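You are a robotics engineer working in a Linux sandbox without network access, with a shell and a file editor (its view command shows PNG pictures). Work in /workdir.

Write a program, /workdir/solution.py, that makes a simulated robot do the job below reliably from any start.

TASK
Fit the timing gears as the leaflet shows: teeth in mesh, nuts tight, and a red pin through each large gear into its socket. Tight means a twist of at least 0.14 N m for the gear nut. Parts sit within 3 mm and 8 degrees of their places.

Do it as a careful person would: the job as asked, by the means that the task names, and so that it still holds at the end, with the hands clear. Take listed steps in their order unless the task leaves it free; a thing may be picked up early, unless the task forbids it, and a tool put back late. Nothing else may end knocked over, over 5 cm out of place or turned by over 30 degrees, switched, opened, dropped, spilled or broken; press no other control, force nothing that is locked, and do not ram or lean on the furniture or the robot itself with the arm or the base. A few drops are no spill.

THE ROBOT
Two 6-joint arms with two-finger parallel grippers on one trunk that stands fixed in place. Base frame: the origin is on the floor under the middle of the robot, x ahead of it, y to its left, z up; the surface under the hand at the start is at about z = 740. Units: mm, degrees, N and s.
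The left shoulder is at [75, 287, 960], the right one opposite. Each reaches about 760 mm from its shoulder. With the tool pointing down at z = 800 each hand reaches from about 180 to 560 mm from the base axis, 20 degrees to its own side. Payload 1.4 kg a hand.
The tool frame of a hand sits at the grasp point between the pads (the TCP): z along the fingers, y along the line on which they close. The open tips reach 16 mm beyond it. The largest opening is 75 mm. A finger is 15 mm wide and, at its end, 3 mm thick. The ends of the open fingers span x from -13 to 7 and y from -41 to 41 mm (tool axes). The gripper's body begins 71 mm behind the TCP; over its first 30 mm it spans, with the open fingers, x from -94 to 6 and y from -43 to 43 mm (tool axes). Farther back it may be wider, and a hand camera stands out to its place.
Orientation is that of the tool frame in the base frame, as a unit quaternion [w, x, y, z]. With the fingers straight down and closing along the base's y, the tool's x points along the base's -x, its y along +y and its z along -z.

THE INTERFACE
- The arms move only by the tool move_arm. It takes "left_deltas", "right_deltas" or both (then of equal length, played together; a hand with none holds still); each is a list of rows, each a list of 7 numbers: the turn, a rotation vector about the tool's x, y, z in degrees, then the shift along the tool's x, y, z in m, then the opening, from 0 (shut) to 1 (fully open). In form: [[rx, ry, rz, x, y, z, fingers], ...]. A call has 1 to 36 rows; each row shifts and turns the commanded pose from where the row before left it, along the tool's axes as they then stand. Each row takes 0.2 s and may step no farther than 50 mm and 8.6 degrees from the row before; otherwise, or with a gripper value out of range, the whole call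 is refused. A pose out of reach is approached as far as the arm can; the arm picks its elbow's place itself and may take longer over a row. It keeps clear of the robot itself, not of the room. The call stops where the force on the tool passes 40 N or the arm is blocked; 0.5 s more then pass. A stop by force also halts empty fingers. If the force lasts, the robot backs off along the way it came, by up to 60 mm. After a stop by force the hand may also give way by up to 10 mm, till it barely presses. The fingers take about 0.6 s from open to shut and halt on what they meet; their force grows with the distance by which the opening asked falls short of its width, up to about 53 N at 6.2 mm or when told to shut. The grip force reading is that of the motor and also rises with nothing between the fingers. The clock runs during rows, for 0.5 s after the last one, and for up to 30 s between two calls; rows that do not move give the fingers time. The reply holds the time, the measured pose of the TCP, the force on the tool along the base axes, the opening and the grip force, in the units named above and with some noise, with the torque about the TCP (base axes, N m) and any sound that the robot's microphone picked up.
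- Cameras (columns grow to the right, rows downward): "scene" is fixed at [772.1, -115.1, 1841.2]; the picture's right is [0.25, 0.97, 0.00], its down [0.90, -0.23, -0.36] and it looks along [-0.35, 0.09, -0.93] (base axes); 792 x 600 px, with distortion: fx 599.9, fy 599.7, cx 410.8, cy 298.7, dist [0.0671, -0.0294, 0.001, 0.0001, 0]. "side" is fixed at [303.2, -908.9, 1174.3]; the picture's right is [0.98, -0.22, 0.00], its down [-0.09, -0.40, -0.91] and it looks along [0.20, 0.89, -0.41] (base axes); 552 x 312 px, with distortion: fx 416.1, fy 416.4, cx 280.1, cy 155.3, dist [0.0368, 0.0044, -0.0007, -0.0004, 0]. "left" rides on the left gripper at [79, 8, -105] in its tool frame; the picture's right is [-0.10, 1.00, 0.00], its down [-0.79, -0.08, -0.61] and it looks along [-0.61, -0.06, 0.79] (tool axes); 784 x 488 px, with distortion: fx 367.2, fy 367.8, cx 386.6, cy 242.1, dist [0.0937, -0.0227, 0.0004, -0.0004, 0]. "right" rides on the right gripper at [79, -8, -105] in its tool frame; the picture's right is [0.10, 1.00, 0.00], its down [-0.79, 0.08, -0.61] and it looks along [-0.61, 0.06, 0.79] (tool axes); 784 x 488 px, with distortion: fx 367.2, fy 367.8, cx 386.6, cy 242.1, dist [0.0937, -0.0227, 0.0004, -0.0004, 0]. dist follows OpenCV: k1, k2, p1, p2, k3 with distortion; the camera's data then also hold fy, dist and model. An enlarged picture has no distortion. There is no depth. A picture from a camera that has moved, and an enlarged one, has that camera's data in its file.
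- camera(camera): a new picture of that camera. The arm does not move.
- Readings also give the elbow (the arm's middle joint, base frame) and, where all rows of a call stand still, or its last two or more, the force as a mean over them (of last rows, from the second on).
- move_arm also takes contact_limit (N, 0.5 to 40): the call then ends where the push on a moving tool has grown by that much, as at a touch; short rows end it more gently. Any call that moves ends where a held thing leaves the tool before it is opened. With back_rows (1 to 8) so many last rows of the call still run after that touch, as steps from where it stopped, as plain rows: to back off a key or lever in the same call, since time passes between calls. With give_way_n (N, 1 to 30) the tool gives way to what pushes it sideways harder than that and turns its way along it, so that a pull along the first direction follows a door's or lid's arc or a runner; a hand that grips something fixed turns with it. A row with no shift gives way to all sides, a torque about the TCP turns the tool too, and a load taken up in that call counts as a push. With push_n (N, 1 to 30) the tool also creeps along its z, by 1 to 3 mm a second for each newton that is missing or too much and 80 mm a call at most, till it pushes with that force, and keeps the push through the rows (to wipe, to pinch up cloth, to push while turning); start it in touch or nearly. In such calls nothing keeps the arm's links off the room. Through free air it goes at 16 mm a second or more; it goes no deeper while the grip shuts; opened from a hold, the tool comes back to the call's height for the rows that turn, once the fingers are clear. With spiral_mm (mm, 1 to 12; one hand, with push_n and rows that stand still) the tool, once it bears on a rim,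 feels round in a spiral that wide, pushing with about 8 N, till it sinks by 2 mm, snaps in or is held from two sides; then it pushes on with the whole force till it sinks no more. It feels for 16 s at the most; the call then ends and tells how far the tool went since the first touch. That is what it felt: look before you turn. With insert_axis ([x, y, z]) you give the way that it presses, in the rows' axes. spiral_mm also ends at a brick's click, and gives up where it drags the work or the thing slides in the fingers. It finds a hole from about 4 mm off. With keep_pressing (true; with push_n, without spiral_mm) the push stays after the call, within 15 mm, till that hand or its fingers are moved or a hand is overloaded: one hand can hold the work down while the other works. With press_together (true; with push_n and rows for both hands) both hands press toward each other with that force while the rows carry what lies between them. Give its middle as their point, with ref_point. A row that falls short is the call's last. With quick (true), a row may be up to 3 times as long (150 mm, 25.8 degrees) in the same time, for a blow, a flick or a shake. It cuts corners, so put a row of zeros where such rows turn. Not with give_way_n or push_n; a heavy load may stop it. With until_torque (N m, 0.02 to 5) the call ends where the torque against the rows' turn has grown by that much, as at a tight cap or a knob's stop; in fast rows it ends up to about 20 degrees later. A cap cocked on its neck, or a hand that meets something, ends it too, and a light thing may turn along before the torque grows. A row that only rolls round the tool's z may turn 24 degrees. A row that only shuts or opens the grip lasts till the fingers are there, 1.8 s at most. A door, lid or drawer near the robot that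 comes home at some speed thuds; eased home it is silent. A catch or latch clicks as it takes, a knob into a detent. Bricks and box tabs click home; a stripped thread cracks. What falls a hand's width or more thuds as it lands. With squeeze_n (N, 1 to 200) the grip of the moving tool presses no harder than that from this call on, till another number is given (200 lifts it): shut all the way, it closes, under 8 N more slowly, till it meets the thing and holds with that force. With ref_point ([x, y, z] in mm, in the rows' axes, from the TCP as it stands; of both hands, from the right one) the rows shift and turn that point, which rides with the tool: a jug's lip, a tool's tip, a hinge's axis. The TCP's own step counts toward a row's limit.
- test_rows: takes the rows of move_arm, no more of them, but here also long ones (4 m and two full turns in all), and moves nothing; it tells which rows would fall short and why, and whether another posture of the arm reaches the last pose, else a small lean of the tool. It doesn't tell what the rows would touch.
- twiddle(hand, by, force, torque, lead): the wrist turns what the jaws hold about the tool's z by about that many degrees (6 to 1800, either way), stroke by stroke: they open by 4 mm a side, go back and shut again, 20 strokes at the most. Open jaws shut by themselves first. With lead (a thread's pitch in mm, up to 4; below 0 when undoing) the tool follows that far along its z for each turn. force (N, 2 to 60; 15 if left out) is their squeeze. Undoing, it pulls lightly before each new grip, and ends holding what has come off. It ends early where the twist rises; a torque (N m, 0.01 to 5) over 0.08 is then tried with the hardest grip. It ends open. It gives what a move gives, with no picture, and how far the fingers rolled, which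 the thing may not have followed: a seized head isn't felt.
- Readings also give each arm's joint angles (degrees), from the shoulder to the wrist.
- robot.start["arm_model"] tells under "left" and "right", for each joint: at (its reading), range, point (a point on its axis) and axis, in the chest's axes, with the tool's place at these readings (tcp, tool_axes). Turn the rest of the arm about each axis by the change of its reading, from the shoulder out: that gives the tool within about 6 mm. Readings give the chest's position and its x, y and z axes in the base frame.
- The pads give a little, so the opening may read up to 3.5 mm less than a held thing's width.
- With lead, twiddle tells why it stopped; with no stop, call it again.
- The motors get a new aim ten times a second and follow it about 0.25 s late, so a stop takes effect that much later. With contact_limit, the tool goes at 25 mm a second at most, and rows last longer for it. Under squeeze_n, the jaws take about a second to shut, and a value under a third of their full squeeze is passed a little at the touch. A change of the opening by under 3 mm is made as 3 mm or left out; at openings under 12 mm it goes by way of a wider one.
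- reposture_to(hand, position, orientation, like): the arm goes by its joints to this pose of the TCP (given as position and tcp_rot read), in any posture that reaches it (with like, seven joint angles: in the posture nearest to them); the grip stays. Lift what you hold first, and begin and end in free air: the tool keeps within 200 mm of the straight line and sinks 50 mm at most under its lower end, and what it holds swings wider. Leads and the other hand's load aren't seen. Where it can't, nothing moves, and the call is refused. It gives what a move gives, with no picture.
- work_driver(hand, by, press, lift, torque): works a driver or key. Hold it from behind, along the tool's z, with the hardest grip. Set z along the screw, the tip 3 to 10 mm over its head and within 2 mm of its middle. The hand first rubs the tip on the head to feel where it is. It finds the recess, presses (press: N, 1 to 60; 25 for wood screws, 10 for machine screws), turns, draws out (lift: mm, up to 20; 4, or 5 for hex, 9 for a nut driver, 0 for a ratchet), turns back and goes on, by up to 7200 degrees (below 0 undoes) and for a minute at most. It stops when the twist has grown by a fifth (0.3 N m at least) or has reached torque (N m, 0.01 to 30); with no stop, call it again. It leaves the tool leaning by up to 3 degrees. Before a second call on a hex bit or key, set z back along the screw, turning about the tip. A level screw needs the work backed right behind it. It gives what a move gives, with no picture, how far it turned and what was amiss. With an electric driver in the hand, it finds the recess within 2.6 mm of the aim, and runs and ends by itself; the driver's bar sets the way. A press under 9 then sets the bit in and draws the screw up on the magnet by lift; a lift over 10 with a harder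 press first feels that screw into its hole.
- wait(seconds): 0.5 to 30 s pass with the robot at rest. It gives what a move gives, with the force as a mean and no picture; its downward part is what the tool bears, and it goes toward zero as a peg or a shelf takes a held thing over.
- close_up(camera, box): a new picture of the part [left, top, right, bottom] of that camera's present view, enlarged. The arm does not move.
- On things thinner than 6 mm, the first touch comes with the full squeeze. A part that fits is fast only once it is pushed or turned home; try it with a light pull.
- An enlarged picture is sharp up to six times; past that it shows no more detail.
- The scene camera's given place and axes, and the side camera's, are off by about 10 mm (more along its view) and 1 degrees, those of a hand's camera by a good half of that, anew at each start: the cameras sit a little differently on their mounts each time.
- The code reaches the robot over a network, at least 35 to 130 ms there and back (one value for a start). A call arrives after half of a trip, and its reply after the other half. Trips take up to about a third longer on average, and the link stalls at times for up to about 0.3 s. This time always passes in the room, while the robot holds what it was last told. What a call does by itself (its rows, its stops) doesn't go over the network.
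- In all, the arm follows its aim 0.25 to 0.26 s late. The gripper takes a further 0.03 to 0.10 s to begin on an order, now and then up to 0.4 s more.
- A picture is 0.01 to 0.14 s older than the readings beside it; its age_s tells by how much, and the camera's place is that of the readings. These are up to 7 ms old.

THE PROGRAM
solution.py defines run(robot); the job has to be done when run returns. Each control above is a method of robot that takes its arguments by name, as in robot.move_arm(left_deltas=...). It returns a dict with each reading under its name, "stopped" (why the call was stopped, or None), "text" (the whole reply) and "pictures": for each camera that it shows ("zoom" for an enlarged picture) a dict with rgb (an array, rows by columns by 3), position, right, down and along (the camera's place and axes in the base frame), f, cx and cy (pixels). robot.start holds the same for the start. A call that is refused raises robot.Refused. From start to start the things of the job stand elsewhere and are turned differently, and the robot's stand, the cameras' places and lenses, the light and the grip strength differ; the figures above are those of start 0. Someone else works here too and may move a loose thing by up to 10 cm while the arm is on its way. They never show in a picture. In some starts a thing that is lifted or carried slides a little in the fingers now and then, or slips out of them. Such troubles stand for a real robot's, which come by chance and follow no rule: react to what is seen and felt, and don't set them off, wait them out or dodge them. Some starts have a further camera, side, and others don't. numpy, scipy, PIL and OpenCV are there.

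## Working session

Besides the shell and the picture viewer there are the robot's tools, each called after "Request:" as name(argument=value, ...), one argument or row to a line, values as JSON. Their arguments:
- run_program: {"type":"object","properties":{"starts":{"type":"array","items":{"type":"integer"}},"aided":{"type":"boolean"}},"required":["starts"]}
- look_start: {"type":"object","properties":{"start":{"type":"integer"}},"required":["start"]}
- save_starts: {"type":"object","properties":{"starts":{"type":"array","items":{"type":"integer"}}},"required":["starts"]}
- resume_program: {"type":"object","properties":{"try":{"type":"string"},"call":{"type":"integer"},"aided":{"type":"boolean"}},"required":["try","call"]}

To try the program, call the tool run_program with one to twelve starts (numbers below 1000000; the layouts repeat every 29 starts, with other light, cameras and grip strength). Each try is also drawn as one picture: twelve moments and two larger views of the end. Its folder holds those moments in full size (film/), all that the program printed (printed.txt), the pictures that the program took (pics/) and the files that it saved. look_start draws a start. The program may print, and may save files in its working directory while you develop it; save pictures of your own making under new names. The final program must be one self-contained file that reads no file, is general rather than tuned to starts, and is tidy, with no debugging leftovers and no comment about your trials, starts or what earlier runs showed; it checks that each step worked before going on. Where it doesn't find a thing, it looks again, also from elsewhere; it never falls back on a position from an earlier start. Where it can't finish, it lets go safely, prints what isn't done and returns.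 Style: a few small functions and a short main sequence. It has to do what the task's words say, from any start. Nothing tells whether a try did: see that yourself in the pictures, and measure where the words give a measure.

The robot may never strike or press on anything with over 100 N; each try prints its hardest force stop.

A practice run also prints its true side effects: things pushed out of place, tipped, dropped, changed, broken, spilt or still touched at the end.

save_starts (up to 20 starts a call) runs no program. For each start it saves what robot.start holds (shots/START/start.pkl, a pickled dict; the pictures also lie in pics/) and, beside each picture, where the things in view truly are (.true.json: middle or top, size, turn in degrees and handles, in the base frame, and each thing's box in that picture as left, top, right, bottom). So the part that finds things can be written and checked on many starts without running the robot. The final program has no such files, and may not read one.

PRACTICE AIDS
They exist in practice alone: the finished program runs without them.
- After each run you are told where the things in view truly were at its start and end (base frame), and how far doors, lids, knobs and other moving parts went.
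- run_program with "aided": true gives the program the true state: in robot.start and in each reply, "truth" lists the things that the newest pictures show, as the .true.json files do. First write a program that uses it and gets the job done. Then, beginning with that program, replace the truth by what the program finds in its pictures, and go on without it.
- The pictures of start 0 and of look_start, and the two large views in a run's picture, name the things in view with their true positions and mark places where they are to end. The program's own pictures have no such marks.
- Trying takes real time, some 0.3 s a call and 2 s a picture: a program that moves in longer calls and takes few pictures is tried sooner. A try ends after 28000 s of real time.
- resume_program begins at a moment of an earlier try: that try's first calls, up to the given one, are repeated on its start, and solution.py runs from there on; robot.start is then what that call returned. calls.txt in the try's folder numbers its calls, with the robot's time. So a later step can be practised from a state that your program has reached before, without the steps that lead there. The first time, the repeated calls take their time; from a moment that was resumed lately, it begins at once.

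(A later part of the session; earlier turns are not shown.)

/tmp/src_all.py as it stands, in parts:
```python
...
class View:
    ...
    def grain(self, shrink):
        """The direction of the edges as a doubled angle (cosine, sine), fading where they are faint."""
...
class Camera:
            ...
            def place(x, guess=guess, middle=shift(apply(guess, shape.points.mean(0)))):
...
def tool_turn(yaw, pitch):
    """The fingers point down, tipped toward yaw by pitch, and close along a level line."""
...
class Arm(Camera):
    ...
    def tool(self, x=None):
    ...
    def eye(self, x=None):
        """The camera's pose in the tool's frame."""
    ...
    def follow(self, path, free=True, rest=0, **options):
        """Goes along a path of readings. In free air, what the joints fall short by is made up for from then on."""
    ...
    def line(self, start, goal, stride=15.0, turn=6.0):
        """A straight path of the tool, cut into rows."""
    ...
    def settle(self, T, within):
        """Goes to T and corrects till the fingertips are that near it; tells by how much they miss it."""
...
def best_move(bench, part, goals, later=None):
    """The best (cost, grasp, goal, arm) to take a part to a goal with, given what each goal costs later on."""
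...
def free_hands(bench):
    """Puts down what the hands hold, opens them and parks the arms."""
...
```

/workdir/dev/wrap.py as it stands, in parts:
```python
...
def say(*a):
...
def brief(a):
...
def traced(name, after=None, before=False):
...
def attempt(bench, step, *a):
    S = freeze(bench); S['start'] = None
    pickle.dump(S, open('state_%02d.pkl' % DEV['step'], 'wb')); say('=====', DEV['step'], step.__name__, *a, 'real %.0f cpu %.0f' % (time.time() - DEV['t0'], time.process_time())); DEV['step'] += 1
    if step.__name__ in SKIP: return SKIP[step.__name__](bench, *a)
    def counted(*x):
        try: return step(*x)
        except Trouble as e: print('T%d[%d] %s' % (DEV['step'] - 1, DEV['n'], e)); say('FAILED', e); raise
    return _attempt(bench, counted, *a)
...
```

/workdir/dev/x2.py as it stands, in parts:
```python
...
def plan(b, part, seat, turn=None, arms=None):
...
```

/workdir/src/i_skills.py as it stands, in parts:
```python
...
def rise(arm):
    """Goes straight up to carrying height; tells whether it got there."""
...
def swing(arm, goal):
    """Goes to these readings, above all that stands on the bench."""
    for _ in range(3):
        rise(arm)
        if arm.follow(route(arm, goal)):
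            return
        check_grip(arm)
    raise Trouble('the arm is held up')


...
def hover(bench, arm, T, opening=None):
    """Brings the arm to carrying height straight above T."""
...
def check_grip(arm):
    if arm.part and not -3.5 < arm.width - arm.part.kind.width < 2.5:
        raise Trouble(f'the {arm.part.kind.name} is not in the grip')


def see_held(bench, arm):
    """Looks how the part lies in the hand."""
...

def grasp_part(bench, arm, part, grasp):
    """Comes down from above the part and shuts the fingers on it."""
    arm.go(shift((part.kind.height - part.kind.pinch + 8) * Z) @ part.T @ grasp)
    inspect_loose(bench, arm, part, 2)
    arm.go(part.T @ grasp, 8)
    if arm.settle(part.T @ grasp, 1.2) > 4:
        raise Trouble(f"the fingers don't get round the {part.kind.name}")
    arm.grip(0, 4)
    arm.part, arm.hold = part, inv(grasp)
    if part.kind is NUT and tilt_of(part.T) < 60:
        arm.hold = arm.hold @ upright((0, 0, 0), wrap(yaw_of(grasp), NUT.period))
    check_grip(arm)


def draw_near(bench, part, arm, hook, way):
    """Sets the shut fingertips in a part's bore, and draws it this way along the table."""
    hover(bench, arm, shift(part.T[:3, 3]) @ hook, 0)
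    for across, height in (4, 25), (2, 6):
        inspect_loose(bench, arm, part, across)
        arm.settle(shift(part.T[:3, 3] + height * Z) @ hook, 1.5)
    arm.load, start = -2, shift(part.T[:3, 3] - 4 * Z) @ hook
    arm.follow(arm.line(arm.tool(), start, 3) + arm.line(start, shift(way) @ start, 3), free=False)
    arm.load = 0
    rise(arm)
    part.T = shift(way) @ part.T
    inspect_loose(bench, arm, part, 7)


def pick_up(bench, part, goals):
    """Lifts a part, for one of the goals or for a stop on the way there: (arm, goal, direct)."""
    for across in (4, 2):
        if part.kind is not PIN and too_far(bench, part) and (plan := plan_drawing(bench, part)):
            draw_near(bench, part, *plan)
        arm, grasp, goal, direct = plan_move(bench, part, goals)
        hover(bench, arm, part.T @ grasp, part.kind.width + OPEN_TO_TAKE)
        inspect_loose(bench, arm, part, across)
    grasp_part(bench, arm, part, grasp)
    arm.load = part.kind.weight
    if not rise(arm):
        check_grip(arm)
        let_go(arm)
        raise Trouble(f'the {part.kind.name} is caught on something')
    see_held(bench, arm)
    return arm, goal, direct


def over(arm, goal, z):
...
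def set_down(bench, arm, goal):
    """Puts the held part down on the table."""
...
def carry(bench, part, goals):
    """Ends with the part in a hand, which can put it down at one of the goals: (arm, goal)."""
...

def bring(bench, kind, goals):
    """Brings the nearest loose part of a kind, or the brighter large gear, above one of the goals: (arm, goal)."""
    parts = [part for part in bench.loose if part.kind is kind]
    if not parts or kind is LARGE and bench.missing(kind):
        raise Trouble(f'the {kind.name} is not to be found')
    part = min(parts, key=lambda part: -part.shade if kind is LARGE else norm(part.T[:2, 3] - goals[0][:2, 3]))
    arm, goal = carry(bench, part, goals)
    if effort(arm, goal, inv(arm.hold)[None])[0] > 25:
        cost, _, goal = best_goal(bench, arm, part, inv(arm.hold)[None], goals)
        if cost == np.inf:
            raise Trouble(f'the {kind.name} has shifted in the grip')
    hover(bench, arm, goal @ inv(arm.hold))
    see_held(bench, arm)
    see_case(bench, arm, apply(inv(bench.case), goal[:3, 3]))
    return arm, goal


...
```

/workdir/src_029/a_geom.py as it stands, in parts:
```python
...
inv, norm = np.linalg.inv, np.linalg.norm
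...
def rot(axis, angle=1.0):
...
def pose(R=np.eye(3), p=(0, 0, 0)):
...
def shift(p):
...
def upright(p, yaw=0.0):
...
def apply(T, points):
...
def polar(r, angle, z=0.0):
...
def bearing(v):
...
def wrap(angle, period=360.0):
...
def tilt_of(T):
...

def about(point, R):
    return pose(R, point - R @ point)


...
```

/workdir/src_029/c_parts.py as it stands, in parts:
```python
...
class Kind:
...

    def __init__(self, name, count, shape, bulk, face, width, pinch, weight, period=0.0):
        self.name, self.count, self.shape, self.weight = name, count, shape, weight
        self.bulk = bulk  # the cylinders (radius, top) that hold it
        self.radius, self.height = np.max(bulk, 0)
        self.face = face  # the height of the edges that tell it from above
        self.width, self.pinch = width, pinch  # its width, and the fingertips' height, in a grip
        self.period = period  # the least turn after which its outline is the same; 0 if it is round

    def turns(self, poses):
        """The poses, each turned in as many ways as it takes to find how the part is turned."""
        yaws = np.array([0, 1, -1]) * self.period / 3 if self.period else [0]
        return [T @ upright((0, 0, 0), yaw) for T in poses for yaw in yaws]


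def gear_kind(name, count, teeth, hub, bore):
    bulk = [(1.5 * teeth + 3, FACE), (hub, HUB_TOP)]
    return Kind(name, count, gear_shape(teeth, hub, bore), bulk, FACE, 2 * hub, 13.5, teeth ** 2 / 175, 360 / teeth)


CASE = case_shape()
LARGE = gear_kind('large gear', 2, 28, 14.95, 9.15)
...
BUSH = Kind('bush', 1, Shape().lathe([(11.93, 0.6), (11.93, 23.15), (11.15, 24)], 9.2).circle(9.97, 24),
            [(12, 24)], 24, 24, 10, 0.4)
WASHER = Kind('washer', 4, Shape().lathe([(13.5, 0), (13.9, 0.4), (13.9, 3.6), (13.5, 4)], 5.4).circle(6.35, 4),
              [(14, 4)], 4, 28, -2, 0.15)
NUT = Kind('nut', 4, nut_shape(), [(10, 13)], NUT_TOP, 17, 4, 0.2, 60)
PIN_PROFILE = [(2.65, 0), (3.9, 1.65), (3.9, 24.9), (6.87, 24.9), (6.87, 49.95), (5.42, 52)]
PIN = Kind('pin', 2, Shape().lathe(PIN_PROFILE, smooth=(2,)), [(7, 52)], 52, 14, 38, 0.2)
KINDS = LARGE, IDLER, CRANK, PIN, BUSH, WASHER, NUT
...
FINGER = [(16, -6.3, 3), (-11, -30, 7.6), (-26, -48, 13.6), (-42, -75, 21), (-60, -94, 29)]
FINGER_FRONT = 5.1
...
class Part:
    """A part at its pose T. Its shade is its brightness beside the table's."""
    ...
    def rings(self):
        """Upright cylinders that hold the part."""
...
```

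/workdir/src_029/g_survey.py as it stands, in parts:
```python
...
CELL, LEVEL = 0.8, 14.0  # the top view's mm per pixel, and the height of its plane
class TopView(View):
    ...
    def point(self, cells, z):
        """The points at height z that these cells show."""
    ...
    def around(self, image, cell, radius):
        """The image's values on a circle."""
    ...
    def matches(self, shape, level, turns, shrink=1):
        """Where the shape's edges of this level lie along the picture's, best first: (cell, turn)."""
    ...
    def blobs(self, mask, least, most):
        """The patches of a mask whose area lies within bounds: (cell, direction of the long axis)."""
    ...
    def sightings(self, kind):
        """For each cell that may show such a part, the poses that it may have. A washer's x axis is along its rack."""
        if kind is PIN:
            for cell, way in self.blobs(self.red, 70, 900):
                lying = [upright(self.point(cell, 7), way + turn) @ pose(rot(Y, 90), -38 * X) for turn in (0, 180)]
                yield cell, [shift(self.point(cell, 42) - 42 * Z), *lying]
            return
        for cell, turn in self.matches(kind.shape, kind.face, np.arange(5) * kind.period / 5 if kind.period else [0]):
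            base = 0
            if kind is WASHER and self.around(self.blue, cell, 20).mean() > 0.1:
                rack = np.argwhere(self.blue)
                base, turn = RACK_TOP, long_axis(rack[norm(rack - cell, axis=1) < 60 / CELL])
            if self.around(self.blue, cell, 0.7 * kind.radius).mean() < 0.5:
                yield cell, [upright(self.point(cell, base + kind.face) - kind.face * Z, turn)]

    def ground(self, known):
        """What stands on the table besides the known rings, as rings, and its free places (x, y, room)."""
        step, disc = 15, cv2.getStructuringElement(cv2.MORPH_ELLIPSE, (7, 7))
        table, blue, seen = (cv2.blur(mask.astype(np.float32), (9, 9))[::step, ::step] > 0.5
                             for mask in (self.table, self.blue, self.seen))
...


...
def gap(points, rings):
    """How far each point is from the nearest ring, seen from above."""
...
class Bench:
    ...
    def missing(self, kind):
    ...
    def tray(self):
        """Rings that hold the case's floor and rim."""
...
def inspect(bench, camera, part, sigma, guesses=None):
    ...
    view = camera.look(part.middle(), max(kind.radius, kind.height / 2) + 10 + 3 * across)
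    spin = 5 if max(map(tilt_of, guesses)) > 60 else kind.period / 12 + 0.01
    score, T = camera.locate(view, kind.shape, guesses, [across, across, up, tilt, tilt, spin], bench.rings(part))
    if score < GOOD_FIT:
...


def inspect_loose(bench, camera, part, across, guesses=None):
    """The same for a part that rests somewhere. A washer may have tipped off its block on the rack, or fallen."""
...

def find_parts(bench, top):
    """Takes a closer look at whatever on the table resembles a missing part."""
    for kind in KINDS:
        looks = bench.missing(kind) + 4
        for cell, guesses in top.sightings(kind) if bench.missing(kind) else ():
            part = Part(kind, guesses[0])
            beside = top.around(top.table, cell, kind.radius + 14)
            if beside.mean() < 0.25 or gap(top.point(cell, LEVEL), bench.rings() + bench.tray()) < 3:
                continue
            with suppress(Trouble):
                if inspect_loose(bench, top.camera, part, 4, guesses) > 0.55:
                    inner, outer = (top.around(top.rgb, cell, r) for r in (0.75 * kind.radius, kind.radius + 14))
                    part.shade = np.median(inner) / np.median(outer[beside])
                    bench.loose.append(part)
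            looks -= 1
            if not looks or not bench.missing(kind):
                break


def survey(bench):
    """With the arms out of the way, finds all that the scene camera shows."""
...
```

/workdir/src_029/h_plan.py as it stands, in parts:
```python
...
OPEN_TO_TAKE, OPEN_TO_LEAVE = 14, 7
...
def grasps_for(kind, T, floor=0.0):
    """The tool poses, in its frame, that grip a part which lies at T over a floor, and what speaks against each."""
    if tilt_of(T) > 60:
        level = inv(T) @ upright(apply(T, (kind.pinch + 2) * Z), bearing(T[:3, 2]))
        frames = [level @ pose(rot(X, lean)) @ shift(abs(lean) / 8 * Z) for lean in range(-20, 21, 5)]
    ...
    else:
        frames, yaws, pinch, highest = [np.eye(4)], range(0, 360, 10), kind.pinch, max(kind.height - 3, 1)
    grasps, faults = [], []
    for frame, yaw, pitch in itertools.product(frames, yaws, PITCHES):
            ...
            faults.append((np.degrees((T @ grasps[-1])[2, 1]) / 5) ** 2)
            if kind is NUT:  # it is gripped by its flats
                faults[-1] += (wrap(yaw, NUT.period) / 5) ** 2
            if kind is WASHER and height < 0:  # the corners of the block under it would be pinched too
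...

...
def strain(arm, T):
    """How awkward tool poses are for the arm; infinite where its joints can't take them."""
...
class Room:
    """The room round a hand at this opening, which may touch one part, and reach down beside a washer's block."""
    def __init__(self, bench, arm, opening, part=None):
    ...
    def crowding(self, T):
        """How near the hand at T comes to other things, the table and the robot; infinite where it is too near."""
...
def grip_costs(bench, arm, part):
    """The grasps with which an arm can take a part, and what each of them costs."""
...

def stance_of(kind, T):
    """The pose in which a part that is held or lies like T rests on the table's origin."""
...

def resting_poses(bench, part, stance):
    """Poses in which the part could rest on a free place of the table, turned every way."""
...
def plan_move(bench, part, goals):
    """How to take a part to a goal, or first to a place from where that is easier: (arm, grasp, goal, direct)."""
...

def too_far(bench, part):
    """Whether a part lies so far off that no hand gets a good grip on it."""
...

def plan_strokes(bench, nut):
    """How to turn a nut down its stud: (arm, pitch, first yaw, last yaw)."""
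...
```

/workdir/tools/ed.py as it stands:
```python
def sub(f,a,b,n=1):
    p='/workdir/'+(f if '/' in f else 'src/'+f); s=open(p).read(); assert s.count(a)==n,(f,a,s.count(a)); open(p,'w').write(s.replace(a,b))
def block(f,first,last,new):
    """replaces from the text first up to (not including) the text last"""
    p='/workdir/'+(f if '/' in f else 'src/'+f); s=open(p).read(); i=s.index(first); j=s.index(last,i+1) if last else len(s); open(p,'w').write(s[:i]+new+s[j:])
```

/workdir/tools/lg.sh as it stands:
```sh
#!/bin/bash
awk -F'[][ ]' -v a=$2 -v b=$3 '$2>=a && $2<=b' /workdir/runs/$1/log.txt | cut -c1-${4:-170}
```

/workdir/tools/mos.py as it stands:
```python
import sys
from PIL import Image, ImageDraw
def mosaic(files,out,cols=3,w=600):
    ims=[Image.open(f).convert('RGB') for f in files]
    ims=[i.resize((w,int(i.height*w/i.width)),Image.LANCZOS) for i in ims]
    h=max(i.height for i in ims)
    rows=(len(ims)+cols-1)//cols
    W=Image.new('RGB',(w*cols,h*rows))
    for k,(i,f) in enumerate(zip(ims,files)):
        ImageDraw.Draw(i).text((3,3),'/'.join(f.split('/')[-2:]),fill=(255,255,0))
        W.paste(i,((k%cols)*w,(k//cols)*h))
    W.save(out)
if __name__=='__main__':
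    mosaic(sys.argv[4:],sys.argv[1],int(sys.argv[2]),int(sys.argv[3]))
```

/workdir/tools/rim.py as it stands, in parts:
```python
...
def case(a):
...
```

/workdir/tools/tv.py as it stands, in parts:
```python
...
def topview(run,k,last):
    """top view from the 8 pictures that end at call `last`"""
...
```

View /workdir/pics/a.png

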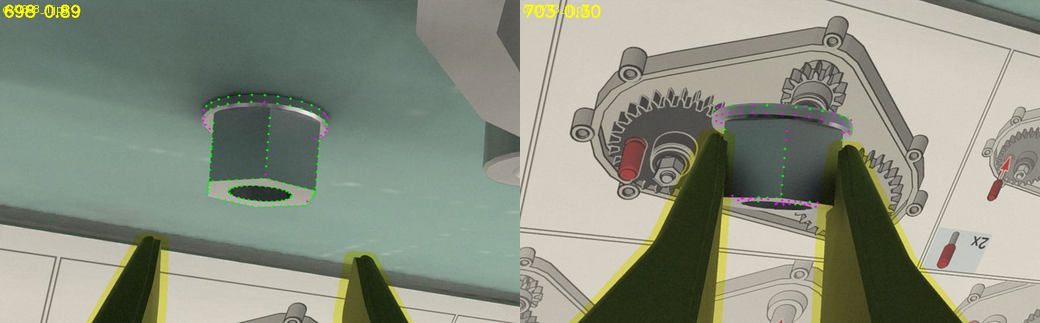

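```bash
cd /workdir/tools; cat > /tmp/e3.py <<'E'
from ed import *
# kinds and stances
sub('c_parts.py','''    def __init__(self, name, count, shape, bulk, face, width, pinch, weight, period=0.0):''','''    def __init__(self, name, count, shape, bulk, face, width, pinch, weight, period=0.0, tilts=()):''')
sub('c_parts.py','''is the same; 0 if it is round

''','''is the same; 0 if it is round
        self.tilts = tilts  # those at which it can rest when it has fallen over

    def stance(self, tilt, spin):
        """The pose in which it rests on the table's origin, tipped toward x."""
        R = rot(Y, tilt) @ rot(Z, spin)
        return pose(R, (-R[0, 2] * self.height / 2, 0, -(self.shape.points @ R[2]).min()))

    def fallen(self, at):
        """The poses that it may have when it has fallen over at this place. A nut lies on a flat."""
        return [upright((*at[:2], 0), yaw) @ self.stance(tilt, self.period / 2)
                for tilt in self.tilts for yaw in range(0, 360 if tilt < 180 else 60, 20)]

''')
sub('c_parts.py','''        yaws = np.array([0, 1, -1]) * self.period / 3 if self.period else [0]
        return [T @ upright((0, 0, 0), yaw) for T in poses for yaw in yaws]''','''        return [T @ upright((0, 0, 0), k * self.period / 3)
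                for T in poses for k in ((0, 1, -1) if self.period and not lies(T) else (0,))]''')
sub('c_parts.py',"[(12, 24)], 24, 24, 10, 0.4)","[(12, 24)], 24, 24, 10, 0.4, tilts=[90])")
sub('c_parts.py',"NUT_TOP, 17, 4, 0.2, 60)","NUT_TOP, 17, 4, 0.2, 60, tilts=[98, 180])")
sub('c_parts.py',"52, 14, 38, 0.2)","52, 14, 38, 0.2, tilts=[90])")
sub('a_geom.py','''def about(point, R):''','''def lies(T):
    """Whether a part at T lies on its side."""
    return 60 < tilt_of(T) < 150


def about(point, R):''')
# survey
block('g_survey.py','''        if kind is PIN:
            for cell, way''','''        for cell, turn in self.matches(kind.shape''','''        if kind is PIN:
            for cell, way in self.blobs(self.red, 70, 900):
                lying = [upright(self.point(cell, 7), way + turn) @ pose(rot(Y, 90), -38 * X) for turn in (0, 180)]
                yield cell, [shift(self.point(cell, 42) - 42 * Z), *lying]
            return
''')
sub('g_survey.py','''    def ground(self, known):''','''    def mishaps(self, kind):
        """The same for parts that have fallen over: the small patches that are neither table nor blue nor red."""
        other = self.seen & ~self.table & ~self.blue & ~self.red
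        for cell, _ in self.blobs(cv2.morphologyEx(other.astype(np.uint8), cv2.MORPH_CLOSE, np.ones((5, 5))), 150, 1200):
            at = self.point(cell, kind.radius)
            yield cell, [shift(at * [1, 1, 0]), *kind.fallen(at)]

    def ground(self, known):''')
sub('g_survey.py','''    spin = 5 if max(map(tilt_of, guesses)) > 60 else kind.period / 12 + 0.01''','''    spin = 6 if any(map(lies, guesses)) else kind.period / 12 + 0.01''')
block('g_survey.py','def find_parts','def survey','''def find_parts(bench, top):
    """Takes a closer look at whatever on the table resembles a missing part."""
    for kind, sightings in [*((kind, top.sightings) for kind in KINDS), (BUSH, top.mishaps), (NUT, top.mishaps)]:
        looks = bench.missing(kind) + 4
        for cell, guesses in sightings(kind) if bench.missing(kind) else ():
            part = Part(kind, guesses[0])
            beside = top.around(top.table, cell, kind.radius + 14)
            if beside.mean() < 0.25 or gap(top.point(cell, LEVEL), bench.rings() + bench.tray()) < 3:
                continue
            with suppress(Trouble):
                if inspect_loose(bench, top.camera, part, 4, guesses) > 0.55:
                    inner, outer = (top.around(top.rgb, cell, r) for r in (0.75 * kind.radius, kind.radius + 14))
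                    part.shade = np.median(inner) / np.median(outer[beside])
                    bench.loose.append(part)
            looks -= 1
            if not looks or not bench.missing(kind):
                break


''')
# planning
block('h_plan.py','    if tilt_of(T) > 60:\n        level','    grasps, faults = [], []','''    if lies(T):
        level = inv(T) @ upright(apply(T, (kind.pinch + 2) * Z), bearing(T[:3, 2]))
        frames = [level @ pose(rot(X, lean)) @ shift(abs(lean) / 8 * Z) for lean in range(-20, 21, 5)]
        yaws, pinch, highest = (0, 180), -4.5, -2
    else:
        frames = [np.eye(4) if tilt_of(T) < 90 else pose(rot(X, 180), kind.height * Z)]
        yaws, pinch, highest = range(0, 360, 10), kind.pinch, max(kind.height - 3, 1)
''')
sub('h_plan.py','''            if kind is NUT:  # it is gripped by its flats
                faults[-1] += (wrap(yaw, NUT.period) / 5) ** 2''','''            if kind is NUT and tilt_of(T) < 60:  # it is gripped by its flats
                faults[-1] += min((wrap(yaw, NUT.period) / 5) ** 2, 16)''')
block('h_plan.py','def stance_of','def resting_poses','''def stance_of(kind, T, raised=0):
    """The pose on the table's origin of a part that is held or lies like T, raised by an angle toward upright."""
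    tilt = min([0, *kind.tilts], key=lambda tilt: abs(tilt - tilt_of(T)))
    return kind.stance(tilt - raised, bearing(-T[2, :2])) if tilt else np.eye(4)


''')
block('h_plan.py','def too_far','def plan_strokes','''def reach_cost(bench, part):
    return min(grip_costs(bench, arm, part)[1].min(initial=np.inf) for arm in bench.arms)


def plan_drawing(bench, part):
    """How to draw a part nearer that is too far off for a grip: (arm, the tool's pose from its middle, the way)."""
    middle = part.middle()
    arm = min(bench.arms, key=lambda arm: norm(middle - arm.root))
    if part.kind is PIN or norm(middle - arm.root) < 650 or reach_cost(bench, part) < 80 / (1 + bench.setbacks):
        return None
    room, outward, plans = Room(bench, arm, 0, part), bearing(middle - arm.root), []
    ways = [(way, veer) for veer in (0, -25, 25, -50, 50) for way in [polar(-40, outward + veer)]
            if gap(middle + np.linspace(way / 3, way, 3), room.rings).min() > part.kind.radius + 2]
    for way, veer in ways:
        later = min(reach_cost(bench, Part(part.kind, shift(way) @ part.T)), 100) / 4 + (veer / 25) ** 2
        for turn, pitch, roll in itertools.product((0, -20, 20), range(52, 73, 4), (-85, 85)):
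            R = tool_turn(outward + turn, pitch) @ rot(Z, roll)
            corner = min((R @ (x, y, 16) for x in (FINGER[0][1], FINGER_FRONT) for y in (-3, 3)), key=lambda p: p[2])
            hook = pose(R, polar(part.kind.width / 2 + 4, outward + turn, middle[2] - 2) - corner)
            cost = strain(arm, shift(middle) @ hook) + later
            if cost < np.inf:
                plans.append((cost + max(room.crowding(shift(middle + k * way) @ hook) for k in (0, 0.5, 1)), hook, way))
    cost, hook, way = min(plans, key=lambda plan: plan[0], default=(np.inf, None, None))
    return (arm, hook, way) if cost < np.inf else None


''')
# skills
sub('i_skills.py','-3.5 < arm.width - arm.part.kind.width < 2.5','-3.5 < arm.width - arm.part.kind.width < 3.8')
block('i_skills.py','def draw_near','    grasp_part(bench, arm, part, grasp)\n    arm.load','''def draw_near(bench, part, arm, hook, way):
    """Lays the shut fingers over the far edge of a part's top, and draws it this way along the table."""
    hover(bench, arm, shift(part.middle()) @ hook, 0)
    for across, height in (4, 25), (2, 8):
        inspect_loose(bench, arm, part, across)
        arm.settle(shift(part.middle() + height * Z) @ hook, 1.5)
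    start = shift(part.middle() - 2 * Z) @ hook
    arm.load = -2 - 1.5 * part.kind.weight
    arm.follow(arm.line(arm.tool(), start, 3) + arm.line(start, shift(way) @ start, 3), free=False)
    arm.load = 0
    rise(arm)
    part.T = shift(way) @ part.T
    inspect_loose(bench, arm, part, 7)


def pick_up(bench, part, goals):
    """Lifts a part, for one of the goals or for a stop on the way there: (arm, goal, direct)."""
    for across in (4, 2):
        if plan := plan_drawing(bench, part):
            draw_near(bench, part, *plan)
        arm, grasp, goal, direct = plan_move(bench, part, goals)
        hover(bench, arm, part.T @ grasp, part.kind.width + OPEN_TO_TAKE)
        inspect_loose(bench, arm, part, across)
''')
sub('i_skills.py','''is caught on something')
    see_held(bench, arm)
''','''is caught on something')
    check_grip(arm)
    with suppress(Trouble):
        see_held(bench, arm)
''')
sub('i_skills.py','''def bring(bench, kind, goals):''','''def stand_up(bench, part):
    """Turns a part that has fallen over by a quarter turn toward upright."""
    stance = stance_of(part.kind, part.T, 85)
    spins = range(0, 360, 60) if tilt_of(part.T) > 150 else [0]
    goals = np.vstack([resting_poses(bench, part, stance @ upright((0, 0, 0), spin))[::len(spins) + 1] for spin in spins])
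    arm, goal = carry(bench, part, goals)
    set_down(bench, arm, goal)
    inspect_loose(bench, arm, part, 5, [shift(part.middle() * [1, 1, 0]), *part.kind.fallen(part.middle())])


def bring(bench, kind, goals):''')
sub('i_skills.py','''    arm, goal = carry(bench, part, goals)
    if effort''','''    for _ in range(3):
        if kind is not PIN and tilt_of(part.T) > 60:
            stand_up(bench, part)
    arm, goal = carry(bench, part, goals)
    if effort''')
E
python3 - < /tmp/e3.py; cat > t.py <<'E'
from tv import *
for run,k,last,kind in ('029_start28',1,113,BUSH),('029_start2',11,708,NUT),('029_start23',12,960,NUT):
    b,top,R,idx=topview(run,k,last)
    for cell,g in top.mishaps(kind): print(run,top.point(cell,10).round(0),len(g),'beside %.2f'%top.around(top.table,cell,kind.radius+14).mean(),'gap %.0f'%gap(top.point(cell,LEVEL),b.rings()+b.tray()))
for K in NUT,BUSH,PIN:
    for t in K.tilts: T=K.stance(t,K.period/2); print(K.name,t,apply(T,K.height/2*Z))
E
python3 t.py
```

```text
029_start28 [362. 448.  10.] 19 beside 1.00 gap 140
029_start28 [374. 590.  10.] 19 beside 1.00 gap 172
029_start28 [ 374. -138.   10.] 19 beside 1.00 gap -7
029_start28 [ 410. -410.   10.] 19 beside 1.00 gap -6
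029_start28 [ 421. -307.   10.] 19 beside 1.00 gap -7
029_start28 [ 523. -216.   10.] 19 beside 0.61 gap -13
029_start28 [ 522. -158.   10.] 19 beside 0.81 gap -12
029_start28 [ 525. -329.   10.] 19 beside 0.81 gap -13
029_start28 [ 524. -272.   10.] 19 beside 0.61 gap -14
029_start28 [718. 400.  10.] 19 beside 1.00 gap 15
029_start28 [ 713. -141.   10.] 19 beside 1.00 gap -6
029_start2 [ 369. -325.   10.] 22 beside 1.00 gap -7
029_start2 [ 414. -341.   10.] 22 beside 1.00 gap 40
029_start2 [ 459. -463.   10.] 22 beside 1.00 gap -6
029_start23 [395. 190.  10.] 22 beside 1.00 gap 166
029_start23 [ 447. -249.   10.] 22 beside 1.00 gap 12
029_start23 [ 460. -125.   10.] 22 beside 0.86 gap 20
029_start23 [ 516. -519.   10.] 22 beside 1.00 gap -5
029_start23 [ 610. -549.   10.] 22 beside 1.00 gap -6
029_start23 [ 615. -425.   10.] 22 beside 0.81 gap 58
029_start23 [ 616. -376.   10.] 22 beside 0.78 gap 13
029_start23 [ 636. -341.   10.] 22 beside 0.83 gap -24
nut 98 [0.   0.   9.39]
nut 180 [0.   0.   6.15]
bush 90 [ 0.    0.   11.87]
pin 90 [0.   0.   6.84]
```

```bash
cd /workdir/tools; cat > /tmp/e4.py <<'E'
from ed import *
sub('g_survey.py','''            if self.around(self.blue, cell, 0.7 * kind.radius).mean() < 0.5:
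                yield cell, [upright(self.point(cell, base + kind.face) - kind.face * Z, turn)]''','''            yield cell, [upright(self.point(cell, base + kind.face) - kind.face * Z, turn)]''')
sub('g_survey.py','''        other = self.seen & ~self.table & ~self.blue & ~self.red
        for cell, _ in self.blobs(cv2.morphologyEx(other.astype(np.uint8), cv2.MORPH_CLOSE, np.ones((5, 5))), 150, 1200):
''','''        other = cv2.dilate((self.seen & ~self.table & ~self.blue & ~self.red).astype(np.uint8), np.ones((7, 7)))
        sharpness = cv2.blur(norm(self.grain(1), axis=2), (31, 31))
        for cell, _ in sorted(self.blobs(other, 180, 1600), key=lambda blob: -sharpness[tuple(blob[0].astype(int))]):
''')
sub('g_survey.py','''            beside = top.around(top.table, cell, kind.radius + 14)
            if beside.mean() < 0.25 or gap(top.point(cell, LEVEL), bench.rings() + bench.tray()) < 3:
                continue
''','''            beside, blue = top.around(top.table, cell, kind.radius + 14), top.around(top.blue, cell, 0.7 * kind.radius)
            known = gap(top.point(cell, LEVEL), bench.rings() + bench.tray()) < 3
            if known or beside.mean() < 0.25 or blue.mean() > 0.5:
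                continue
''')
E
python3 - < /tmp/e4.py; python3 t.py | grep -v "gap -"; cat > ../dev/tip.py <<'E'


def tip(bench, kind, tilts):
    rng = np.random.default_rng(int(abs(bench.case[0, 3] * 100)))
    part = min((p for p in bench.loose if p.kind is kind), key=lambda p: p.T[0, 3])
    for tilt in tilts:
        spin = bearing(-part.T[2, :2]) if lies(part.T) else kind.period / 2 - 30 * (kind is NUT)
        spins = [spin] if lies(part.T) else range(0, 360, 60)
        goals = np.vstack([resting_poses(bench, part, kind.stance(tilt, s)) for s in spins])
        for n in 3, 10, 40, 200:
            some = goals[rng.choice(len(goals), n * len(spins))]
            if best_move(bench, part, some, 0)[0] < 40: break
        cost, grasp, goal, arm = best_move(bench, part, some, 0); say('TIP', brief(cost), brief(goal))
        hover(bench, arm, part.T @ grasp, kind.width + 14); inspect_loose(bench, arm, part, 4); grasp_part(bench, arm, part, grasp); rise(arm)
        set_down(bench, arm, goal)
        bench.loose.remove(part); free_hands(bench); old = list(bench.loose); survey(bench)
        new = [p for p in bench.loose if p not in old]; print('tipped', brief(goal), 'found', *map(brief, new))
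        if not new: return
        part = new[0]
def raise_all(bench):
    for part in list(bench.loose):
        for _ in range(3):
            if part.kind is not PIN and tilt_of(part.T) > 60: stand_up(bench, part); print('raised', brief(part))
_tip = tip
def tip(bench, *a):
    try: _tip(bench, *a)
    except Trouble as e: print('tip failed', e); free_hands(bench); survey(bench)
traced('stand_up', None, True)
STEPS = [STEPS[0], (tip, BUSH, [88]), (tip, NUT, [88, 178]), (raise_all,)]
E
cd ..; tools/build.sh z wrap.py tip.py; sed -i 's/step.__name__, \*a, /step.__name__, *map(brief, a), /' dev/wrap.py; tools/build.sh z wrap.py tip.py
```

```text
029_start28 [ 626. -276.   10.] 19 beside 0.83 gap 62
029_start28 [ 628. -327.   10.] 19 beside 0.81 gap 88
029_start28 [718. 400.  10.] 19 beside 1.00 gap 15
029_start28 [ 640. -441.   10.] 19 beside 1.00 gap 8
029_start28 [ 360. -210.   10.] 19 beside 1.00 gap 0
029_start28 [362. 449.  10.] 19 beside 1.00 gap 141
029_start28 [375. 590.  10.] 19 beside 1.00 gap 172
029_start28 [320. 149.  10.] 19 beside 0.94 gap 28
029_start2 [ 413. -341.   10.] 22 beside 1.00 gap 40
029_start2 [ 625. -488.   10.] 22 beside 0.81 gap 80
029_start2 [ 629. -437.   10.] 22 beside 0.78 gap 129
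029_start2 [663. -80.  10.] 22 beside 1.00 gap 43
029_start2 [ 657. -581.   10.] 22 beside 1.00 gap 4
029_start2 [ 525. -505.   10.] 22 beside 0.81 gap 68
029_start2 [ 538. -453.   10.] 22 beside 0.47 gap 72
029_start23 [ 447. -249.   10.] 22 beside 1.00 gap 12
029_start23 [ 510. -249.   10.] 22 beside 0.81 gap 39
029_start23 [ 616. -379.   10.] 22 beside 0.75 gap 15
029_start23 [ 615. -432.   10.] 22 beside 0.81 gap 64
029_start23 [ 510. -312.   10.] 22 beside 0.58 gap 57
029_start23 [ 510. -368.   10.] 22 beside 0.61 gap 103
029_start23 [ 510. -430.   10.] 22 beside 0.81 gap 83
029_start23 [ 336. -235.   10.] 22 beside 1.00 gap 2
029_start23 [395. 190.  10.] 22 beside 1.00 gap 167
nut 98 [0.   0.   9.39]
nut 180 [0.   0.   6.15]
bush 90 [ 0.    0.   11.87]
pin 90 [0.   0.   6.84]
```

```bash
cd /workdir; sed -i 's/looks = bench.missing(kind) + 4/looks = bench.missing(kind) + 6/' src/g_survey.py; tools/build.sh z wrap.py tip.py
```

```text
(no output)
```

Request:
run_program(
  starts=[0,3,9,12],
)

```text
start 0: the program ran to its end; ended at 497 s after 405 calls; force stops 0; side effects: none; picture: runs/033_start0/film.png
truly, at the start (base frame, mm): idler bush middle [323.0, 100.0, 752.0], turned 169.0 degrees; idler gear middle [454.0, 524.0, 752.0], turned 163.0 degrees; gear washer middle [465.0, -166.0, 754.0], turned -90.0 degrees; crank gear middle [344.0, 425.0, 752.0], turned -1.0 degrees; gear washer middle [465.0, -222.0, 754.0], turned -90.0 degrees; cam gear middle [501.0, 278.0, 752.0], turned 61.0 degrees; gear washer middle [465.0, -278.0, 754.0], turned -90.0 degrees; pump gear middle [591.0, -187.0, 752.0], turned -115.0 degrees; gear washer middle [465.0, -334.0, 754.0], turned -90.0 degrees; timing pin middle [699.0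, -402.0, 766.0], turned -101.0 degrees; timing pin middle [396.0, -121.0, 766.0], turned 157.0 degrees; gear nut middle [359.0, -167.0, 746.0], turned 82.0 degrees; gear nut middle [407.0, -268.0, 746.0], turned 20.0 degrees; gear nut middle [703.0, -186.0, 746.0], turned 102.0 degrees; gear nut middle [425.0, -386.0, 746.0], turned 141.0 degrees; timing case middle [475.0, 52.0, 771.0], turned -90.0 degrees
truly, at the end (base frame, mm): idler bush middle [321.0, 252.0, 752.0], turned -135.0 degrees; idler gear middle [454.0, 524.0, 752.0], turned 163.0 degrees; gear washer middle [465.0, -166.0, 754.0], turned -90.0 degrees; crank gear middle [344.0, 425.0, 752.0], turned -1.0 degrees; gear washer middle [465.0, -222.0, 754.0], turned -90.0 degrees; cam gear middle [501.0, 278.0, 752.0], turned 61.0 degrees; gear washer middle [465.0, -278.0, 754.0], turned -90.0 degrees; pump gear middle [591.0, -187.0, 752.0], turned -115.0 degrees; gear washer middle [465.0, -334.0, 754.0], turned -90.0 degrees; timing pin middle [699.0, -402.0, 766.0], turned -101.0 degrees; timing pin middle [396.0, -121.0, 766.0], turned 157.0 degrees; gear nut middle [321.0, 157.0, 749.0], turned 136.0 degrees; gear nut middle [407.0, -268.0, 746.0], turned 20.0 degrees; gear nut middle [703.0, -186.0, 746.0], turned 102.0 degrees; gear nut middle [425.0, -386.0, 746.0], turned 141.0 degrees
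tipped (311.5 -54.1 11.9 y131.5 t88.0) found bush@(323.9 -47.3 11.9 y136.6 t90.0)
tipped (333.0 -302.1 10.2 y135.0 t88.0) found nut@(329.2 -305.1 10.3 y-137.1 t98.0)
tipped (328.2 -152.5 12.9 y-45.0 t178.0) found nut@(332.7 -153.3 12.6 y-22.7 t180.0)
raised bush@(328.6 234.7 -0.0 y-13.4 t0.0)
T3[255] the nut is not where it should be
T3[284] the nut is not where it should be
T3[313] the nut is not where it should be
T3[343] the nut is not where it should be
T3[373] the nut is not where it should be
T3[403] the nut is not where it should be
Stopped because the nut is not where it should be. Not done: raise all.
end 4 calls 405 real 461

start 3: the program ran to its end; ended at 258 s after 188 calls; force stops 0; side effects: none; picture: runs/033_start3/film.png
truly, at the start (base frame, mm): idler bush middle [319.0, 77.0, 752.0], turned 133.0 degrees; idler gear middle [569.0, 343.0, 752.0], turned 172.0 degrees; gear washer middle [415.0, -316.0, 754.0], turned -90.0 degrees; crank gear middle [341.0, 273.0, 752.0], turned 162.0 degrees; gear washer middle [415.0, -372.0, 754.0], turned -90.0 degrees; cam gear middle [485.0, 131.0, 752.0], turned -7.0 degrees; gear washer middle [415.0, -428.0, 754.0], turned -90.0 degrees; pump gear middle [571.0, -358.0, 752.0], turned 180.0 degrees; gear washer middle [415.0, -484.0, 754.0], turned -90.0 degrees; timing pin middle [569.0, -170.0, 766.0], turned -127.0 degrees; timing pin middle [698.0, -426.0, 766.0], turned -27.0 degrees; gear nut middle [334.0, -459.0, 746.0], turned -52.0 degrees; gear nut middle [324.0, -299.0, 746.0], turned -152.0 degrees; gear nut middle [277.0, -516.0, 746.0], turned 179.0 degrees; gear nut middle [486.0, -277.0, 746.0], turned -60.0 degrees; timing case middle [425.0, -98.0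, 771.0], turned -90.0 degrees
truly, at the end (base frame, mm): idler bush middle [281.0, 333.0, 752.0], turned -18.0 degrees; idler gear middle [569.0, 343.0, 752.0], turned 172.0 degrees; gear washer middle [415.0, -316.0, 754.0], turned -90.0 degrees; crank gear middle [341.0, 273.0, 752.0], turned 162.0 degrees; gear washer middle [415.0, -372.0, 754.0], turned -90.0 degrees; cam gear middle [485.0, 131.0, 752.0], turned -7.0 degrees; gear washer middle [415.0, -428.0, 754.0], turned -90.0 degrees; pump gear middle [571.0, -358.0, 752.0], turned 180.0 degrees; gear washer middle [415.0, -484.0, 754.0], turned -90.0 degrees; timing pin middle [569.0, -170.0, 766.0], turned -127.0 degrees; timing pin middle [698.0, -426.0, 766.0], turned -27.0 degrees; gear nut middle [334.0, -459.0, 746.0], turned -52.0 degrees; gear nut middle [324.0, -299.0, 746.0], turned -152.0 degrees; gear nut middle [278.0, 142.0, 750.0], turned 0.0 degrees; gear nut middle [486.0, -277.0, 746.0], turned -60.0 degrees
tipped (485.2 316.5 11.9 y131.5 t88.0) found bush@(482.3 310.5 11.9 y134.6 t90.0)
tipped (280.8 145.0 10.2 y-90.0 t88.0) found
raised bush@(279.7 333.4 -0.0 y8.5 t0.0)
end 4 calls 188 real 234

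start 9: the program ran to its end; ended at 301 s after 250 calls; force stops 0; side effects: none; picture: runs/033_start9/film.png
truly, at the start (base frame, mm): idler bush middle [288.0, 29.0, 752.0], turned -114.0 degrees; idler gear middle [708.0, 426.0, 752.0], turned 19.0 degrees; gear washer middle [465.0, -166.0, 754.0], turned -90.0 degrees; crank gear middle [311.0, -76.0, 752.0], turned 79.0 degrees; gear washer middle [466.0, -214.0, 754.0], turned -90.0 degrees; cam gear middle [439.0, 328.0, 752.0], turned 172.0 degrees; gear washer middle [465.0, -278.0, 754.0], turned -90.0 degrees; pump gear middle [589.0, -471.0, 752.0], turned 5.0 degrees; gear washer middle [465.0, -334.0, 754.0], turned -90.0 degrees; timing pin middle [679.0, -342.0, 766.0], turned 126.0 degrees; timing pin middle [355.0, -449.0, 766.0], turned 107.0 degrees; gear nut middle [311.0, -158.0, 746.0], turned -126.0 degrees; gear nut middle [341.0, -335.0, 746.0], turned 50.0 degrees; gear nut middle [527.0, -336.0, 746.0], turned -77.0 degrees; gear nut middle [421.0, -333.0, 746.0], turned 168.0 degrees; timing case middle [475.0, 52.0, 771.0], turned -90.0 degrees
truly, at the end (base frame, mm): idler bush middle [331.0, -225.0, 752.0], turned -180.0 degrees; idler gear middle [708.0, 426.0, 752.0], turned 19.0 degrees; gear washer middle [465.0, -166.0, 754.0], turned -90.0 degrees; crank gear middle [311.0, -76.0, 752.0], turned 79.0 degrees; gear washer middle [466.0, -214.0, 754.0], turned -90.0 degrees; cam gear middle [439.0, 328.0, 752.0], turned 172.0 degrees; gear washer middle [465.0, -278.0, 754.0], turned -90.0 degrees; pump gear middle [589.0, -471.0, 752.0], turned 5.0 degrees; gear washer middle [465.0, -334.0, 754.0], turned -90.0 degrees; timing pin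 middle [679.0, -342.0, 766.0], turned 126.0 degrees; timing pin middle [355.0, -449.0, 766.0], turned 107.0 degrees; gear nut middle [384.0, -37.0, 749.0], turned -92.0 degrees; gear nut middle [341.0, -335.0, 746.0], turned 50.0 degrees; gear nut middle [527.0, -336.0, 746.0], turned -77.0 degrees; gear nut middle [421.0, -333.0, 746.0], turned 168.0 degrees
tipped (334.0 -243.7 11.9 y86.5 t88.0) found bush@(333.2 -240.8 11.9 y89.9 t90.0)
tipped (382.5 -48.0 10.2 y3.5 t88.0) found nut@(390.5 -40.9 10.3 y-3.3 t98.0)
unted
    try: return step(*x)
                ~~~~^^^^
  File "solution.py", line 1861, in tip
    try: _tip(bench, *a)
         ~~~~^^^^^^^^^^^
  File "solution.py", line 1849, in tip
    hover(bench, arm, part.T @ grasp, kind.width + 14); inspect_loose(bench, arm, part, 4); grasp_part(bench, arm, part, grasp); rise(arm)
                      ~~~~~~~^~~~~~~
ValueError: matmul: Input operand 1 does not have enough dimensions (has 0, gufunc core with signature (n?,k),(k,m?)->(n?,m?) requires 1)

start 12: the program ran to its end; ended at 231 s after 190 calls; force stops 0; side effects: none; picture: runs/033_start12/film.png
truly, at the start (base frame, mm): idler bush middle [280.0, 111.0, 752.0], turned 55.0 degrees; idler gear middle [406.0, 161.0, 752.0], turned -68.0 degrees; gear washer middle [415.0, -266.0, 754.0], turned -90.0 degrees; crank gear middle [405.0, 365.0, 752.0], turned 6.0 degrees; gear washer middle [416.0, -319.0, 754.0], turned -91.0 degrees; cam gear middle [545.0, 180.0, 752.0], turned 72.0 degrees; gear washer middle [415.0, -378.0, 754.0], turned -90.0 degrees; pump gear middle [545.0, -285.0, 752.0], turned -166.0 degrees; gear washer middle [416.0, -440.0, 754.0], turned -87.0 degrees; timing pin middle [460.0, -396.0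, 766.0], turned -2.0 degrees; timing pin middle [302.0, -294.0, 766.0], turned -149.0 degrees; gear nut middle [306.0, -356.0, 746.0], turned -115.0 degrees; gear nut middle [295.0, -75.0, 746.0], turned 146.0 degrees; gear nut middle [281.0, -454.0, 746.0], turned 166.0 degrees; gear nut middle [605.0, -433.0, 746.0], turned -91.0 degrees; timing case middle [425.0, -48.0, 771.0], turned -90.0 degrees
truly, at the end (base frame, mm): idler bush middle [243.0, -389.0, 752.0], turned -5.0 degrees; idler gear middle [406.0, 161.0, 752.0], turned -68.0 degrees; gear washer middle [415.0, -266.0, 754.0], turned -90.0 degrees; crank gear middle [405.0, 365.0, 752.0], turned 6.0 degrees; gear washer middle [416.0, -319.0, 754.0], turned -91.0 degrees; cam gear middle [545.0, 180.0, 752.0], turned 72.0 degrees; gear washer middle [415.0, -378.0, 754.0], turned -90.0 degrees; pump gear middle [545.0, -285.0, 752.0], turned -166.0 degrees; gear washer middle [416.0, -440.0, 754.0], turned -87.0 degrees; timing pin middle [460.0, -396.0, 766.0], turned -2.0 degrees; timing pin middle [302.0, -294.0, 766.0], turned -149.0 degrees; gear nut middle [306.0, -356.0, 746.0], turned -115.0 degrees; gear nut middle [295.0, -75.0, 746.0], turned 146.0 degrees; gear nut middle [242.0, -199.0, 750.0], turned 90.0 degrees; gear nut middle [605.0, -433.0, 746.0], turned -91.0 degrees
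tipped (667.7 -379.0 11.9 y48.5 t88.0) found bush@(669.9 -379.3 11.9 y-134.4 t90.0)
tipped (230.3 -200.9 10.2 y0.0 t88.0) found
raised bush@(237.2 -394.5 -0.0 y14.1 t0.0)
end 4 calls 190 real 227
```

```bash
cd /workdir; tools/lg.sh 033_start0 225 290 170 | grep -v "inspect scene \(large\|idler\|crank\|pin\|wash\|bush\)" | head -50; ls runs/033_start0/ov | sed -n '/^02[4-9]/p' | tr '\n' ' '
```

```text
[226 t298]    press 0.9 n1 at (-161.0 202.6 -0.9 y89.5 t5.5) F [-0.9, 0.0, 2.9]
[231 t303]   inspect left bush@(328.6 234.7 -0.0 y-13.4 t0.0) 0.99
[231 t303]  > stand_up  nut@(332.7 -153.3 12.6 y-22.7 t180.0)
[231 t303]   plan_drawing None
[231 t303]   plan_move left pick (325.4 -143.7 22.6 y-52.7 t123.0) goal (332.9 142.7 10.4 y46.5 t95.0) tool (337.3 150.9 23.0 y43.8 t149.4) direct True
[234 t314]   inspect left nut@(333.2 -159.0 12.6 y-40.0 t180.0) 0.56
[234 t314]   plan_drawing None
[234 t314]   plan_move left pick (327.2 -148.6 22.6 y-60.0 t123.0) goal (332.9 142.7 10.4 y46.5 t95.0) tool (338.7 149.4 23.3 y44.7 t151.8) direct True
[236 t317]   inspect left nut@(332.6 -159.3 12.6 y-37.0 t180.0) 0.56
[239 t320]   inspect left nut@(331.9 -158.3 12.7 y-39.8 t180.0) 0.51
[241 t323]   grasp_part width 18.2 off [-1.01  1.01 -0.44 -0.26  0.03 -0.04]
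[244 t327]   held 0.74 moved [ 0.06 -0.03 -0.71 -1.33 -0.25 -1.18]
[244 t327]   > set_down  left (332.9 142.7 10.4 y46.5 t95.0)
[248 t338]    held 0.81 moved [ 0.26  0.06 -0.51 -0.33  0.07 -0.13]
[250 t342]    press 0.7 n1 at (-156.6 112.1 9.4 y46.1 t95.1) F [-1.4, 0.7, 1.4]
[255 t347]   poor fit 0.40 (328.9 138.1 0.0 y0.0 t0.0)
[255 t347]   poor fit 0.40 (328.9 138.1 0.0 y0.0 t0.0)
[255 t347]   TROUBLE in inspect the nut is not where it should be
[255 t347]  FAILED the nut is not where it should be
[255 t347]  > free_hands 
[256 t356]  > search 
[256 t356]   > survey 
[267 t356]    inspect scene nut@(421.1 -285.1 0.0 y50.6 t0.0) 0.67
[268 t356]    inspect scene nut@(440.4 -402.7 0.0 y50.1 t0.0) 0.73
[269 t356]    inspect scene nut@(715.5 -201.4 -0.0 y12.2 t0.0) 0.71
[271 t356]    inspect scene nut@(337.4 140.8 10.4 y45.7 t95.0) 0.53
[279 t356]   survey missing [] clutter 447 places 141 shades [np.float64(1.6), np.float64(0.67)]
[279 t356]  > stand_up  nut@(337.4 140.8 10.4 y45.7 t95.0)
[279 t356]   plan_drawing None
[279 t356]   plan_move right pick (325.0 128.8 19.1 y44.2 t127.0) goal (329.8 -394.3 2.3 y16.5 t13.0) tool (334.3 -388.6 20.3 y33.0 t148.1) direct True
[284 t374]   poor fit 0.39 (337.4 140.8 10.4 y45.7 t95.0)
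[284 t374]   poor fit 0.41 (337.4 140.8 10.4 y45.7 t95.0)
[284 t374]   TROUBLE in inspect the nut is not where it should be
[284 t374]  FAILED the nut is not where it should be
[284 t374]  > free_hands 
[286 t385]  > search 
[286 t385]   > survey 
0244_1.jpg 0248_1.jpg 0255_1.jpg 0255_2.jpg 0257_1.jpg 0258_1.jpg 0259_1.jpg 0260_1.jpg 0261_1.jpg 0262_1.jpg 0263_1.jpg 0264_1.jpg 0265_1.jpg 0266_1.jpg 0267_1.jpg 0268_1.jpg 0269_1.jpg 0270_1.jpg 0271_1.jpg 0284_1.jpg 0284_2.jpg 0287_1.jpg 0288_1.jpg 0289_1.jpg 0290_1.jpg 0291_1.jpg 0292_1.jpg 0293_1.jpg 0294_1.jpg 0295_1.jpg 0296_1.jpg 0297_1.jpg 0298_1.jpg 0299_1.jpg 
```

```bash
cd /workdir; o=runs/033_start0/ov; python3 tools/mos.py pics/a.png 3 480 $o/0234_1.jpg $o/0239_1.jpg $o/0244_1.jpg $o/0255_1.jpg $o/0271_1.jpg $o/0284_1.jpg
```

```text
(no output)
```

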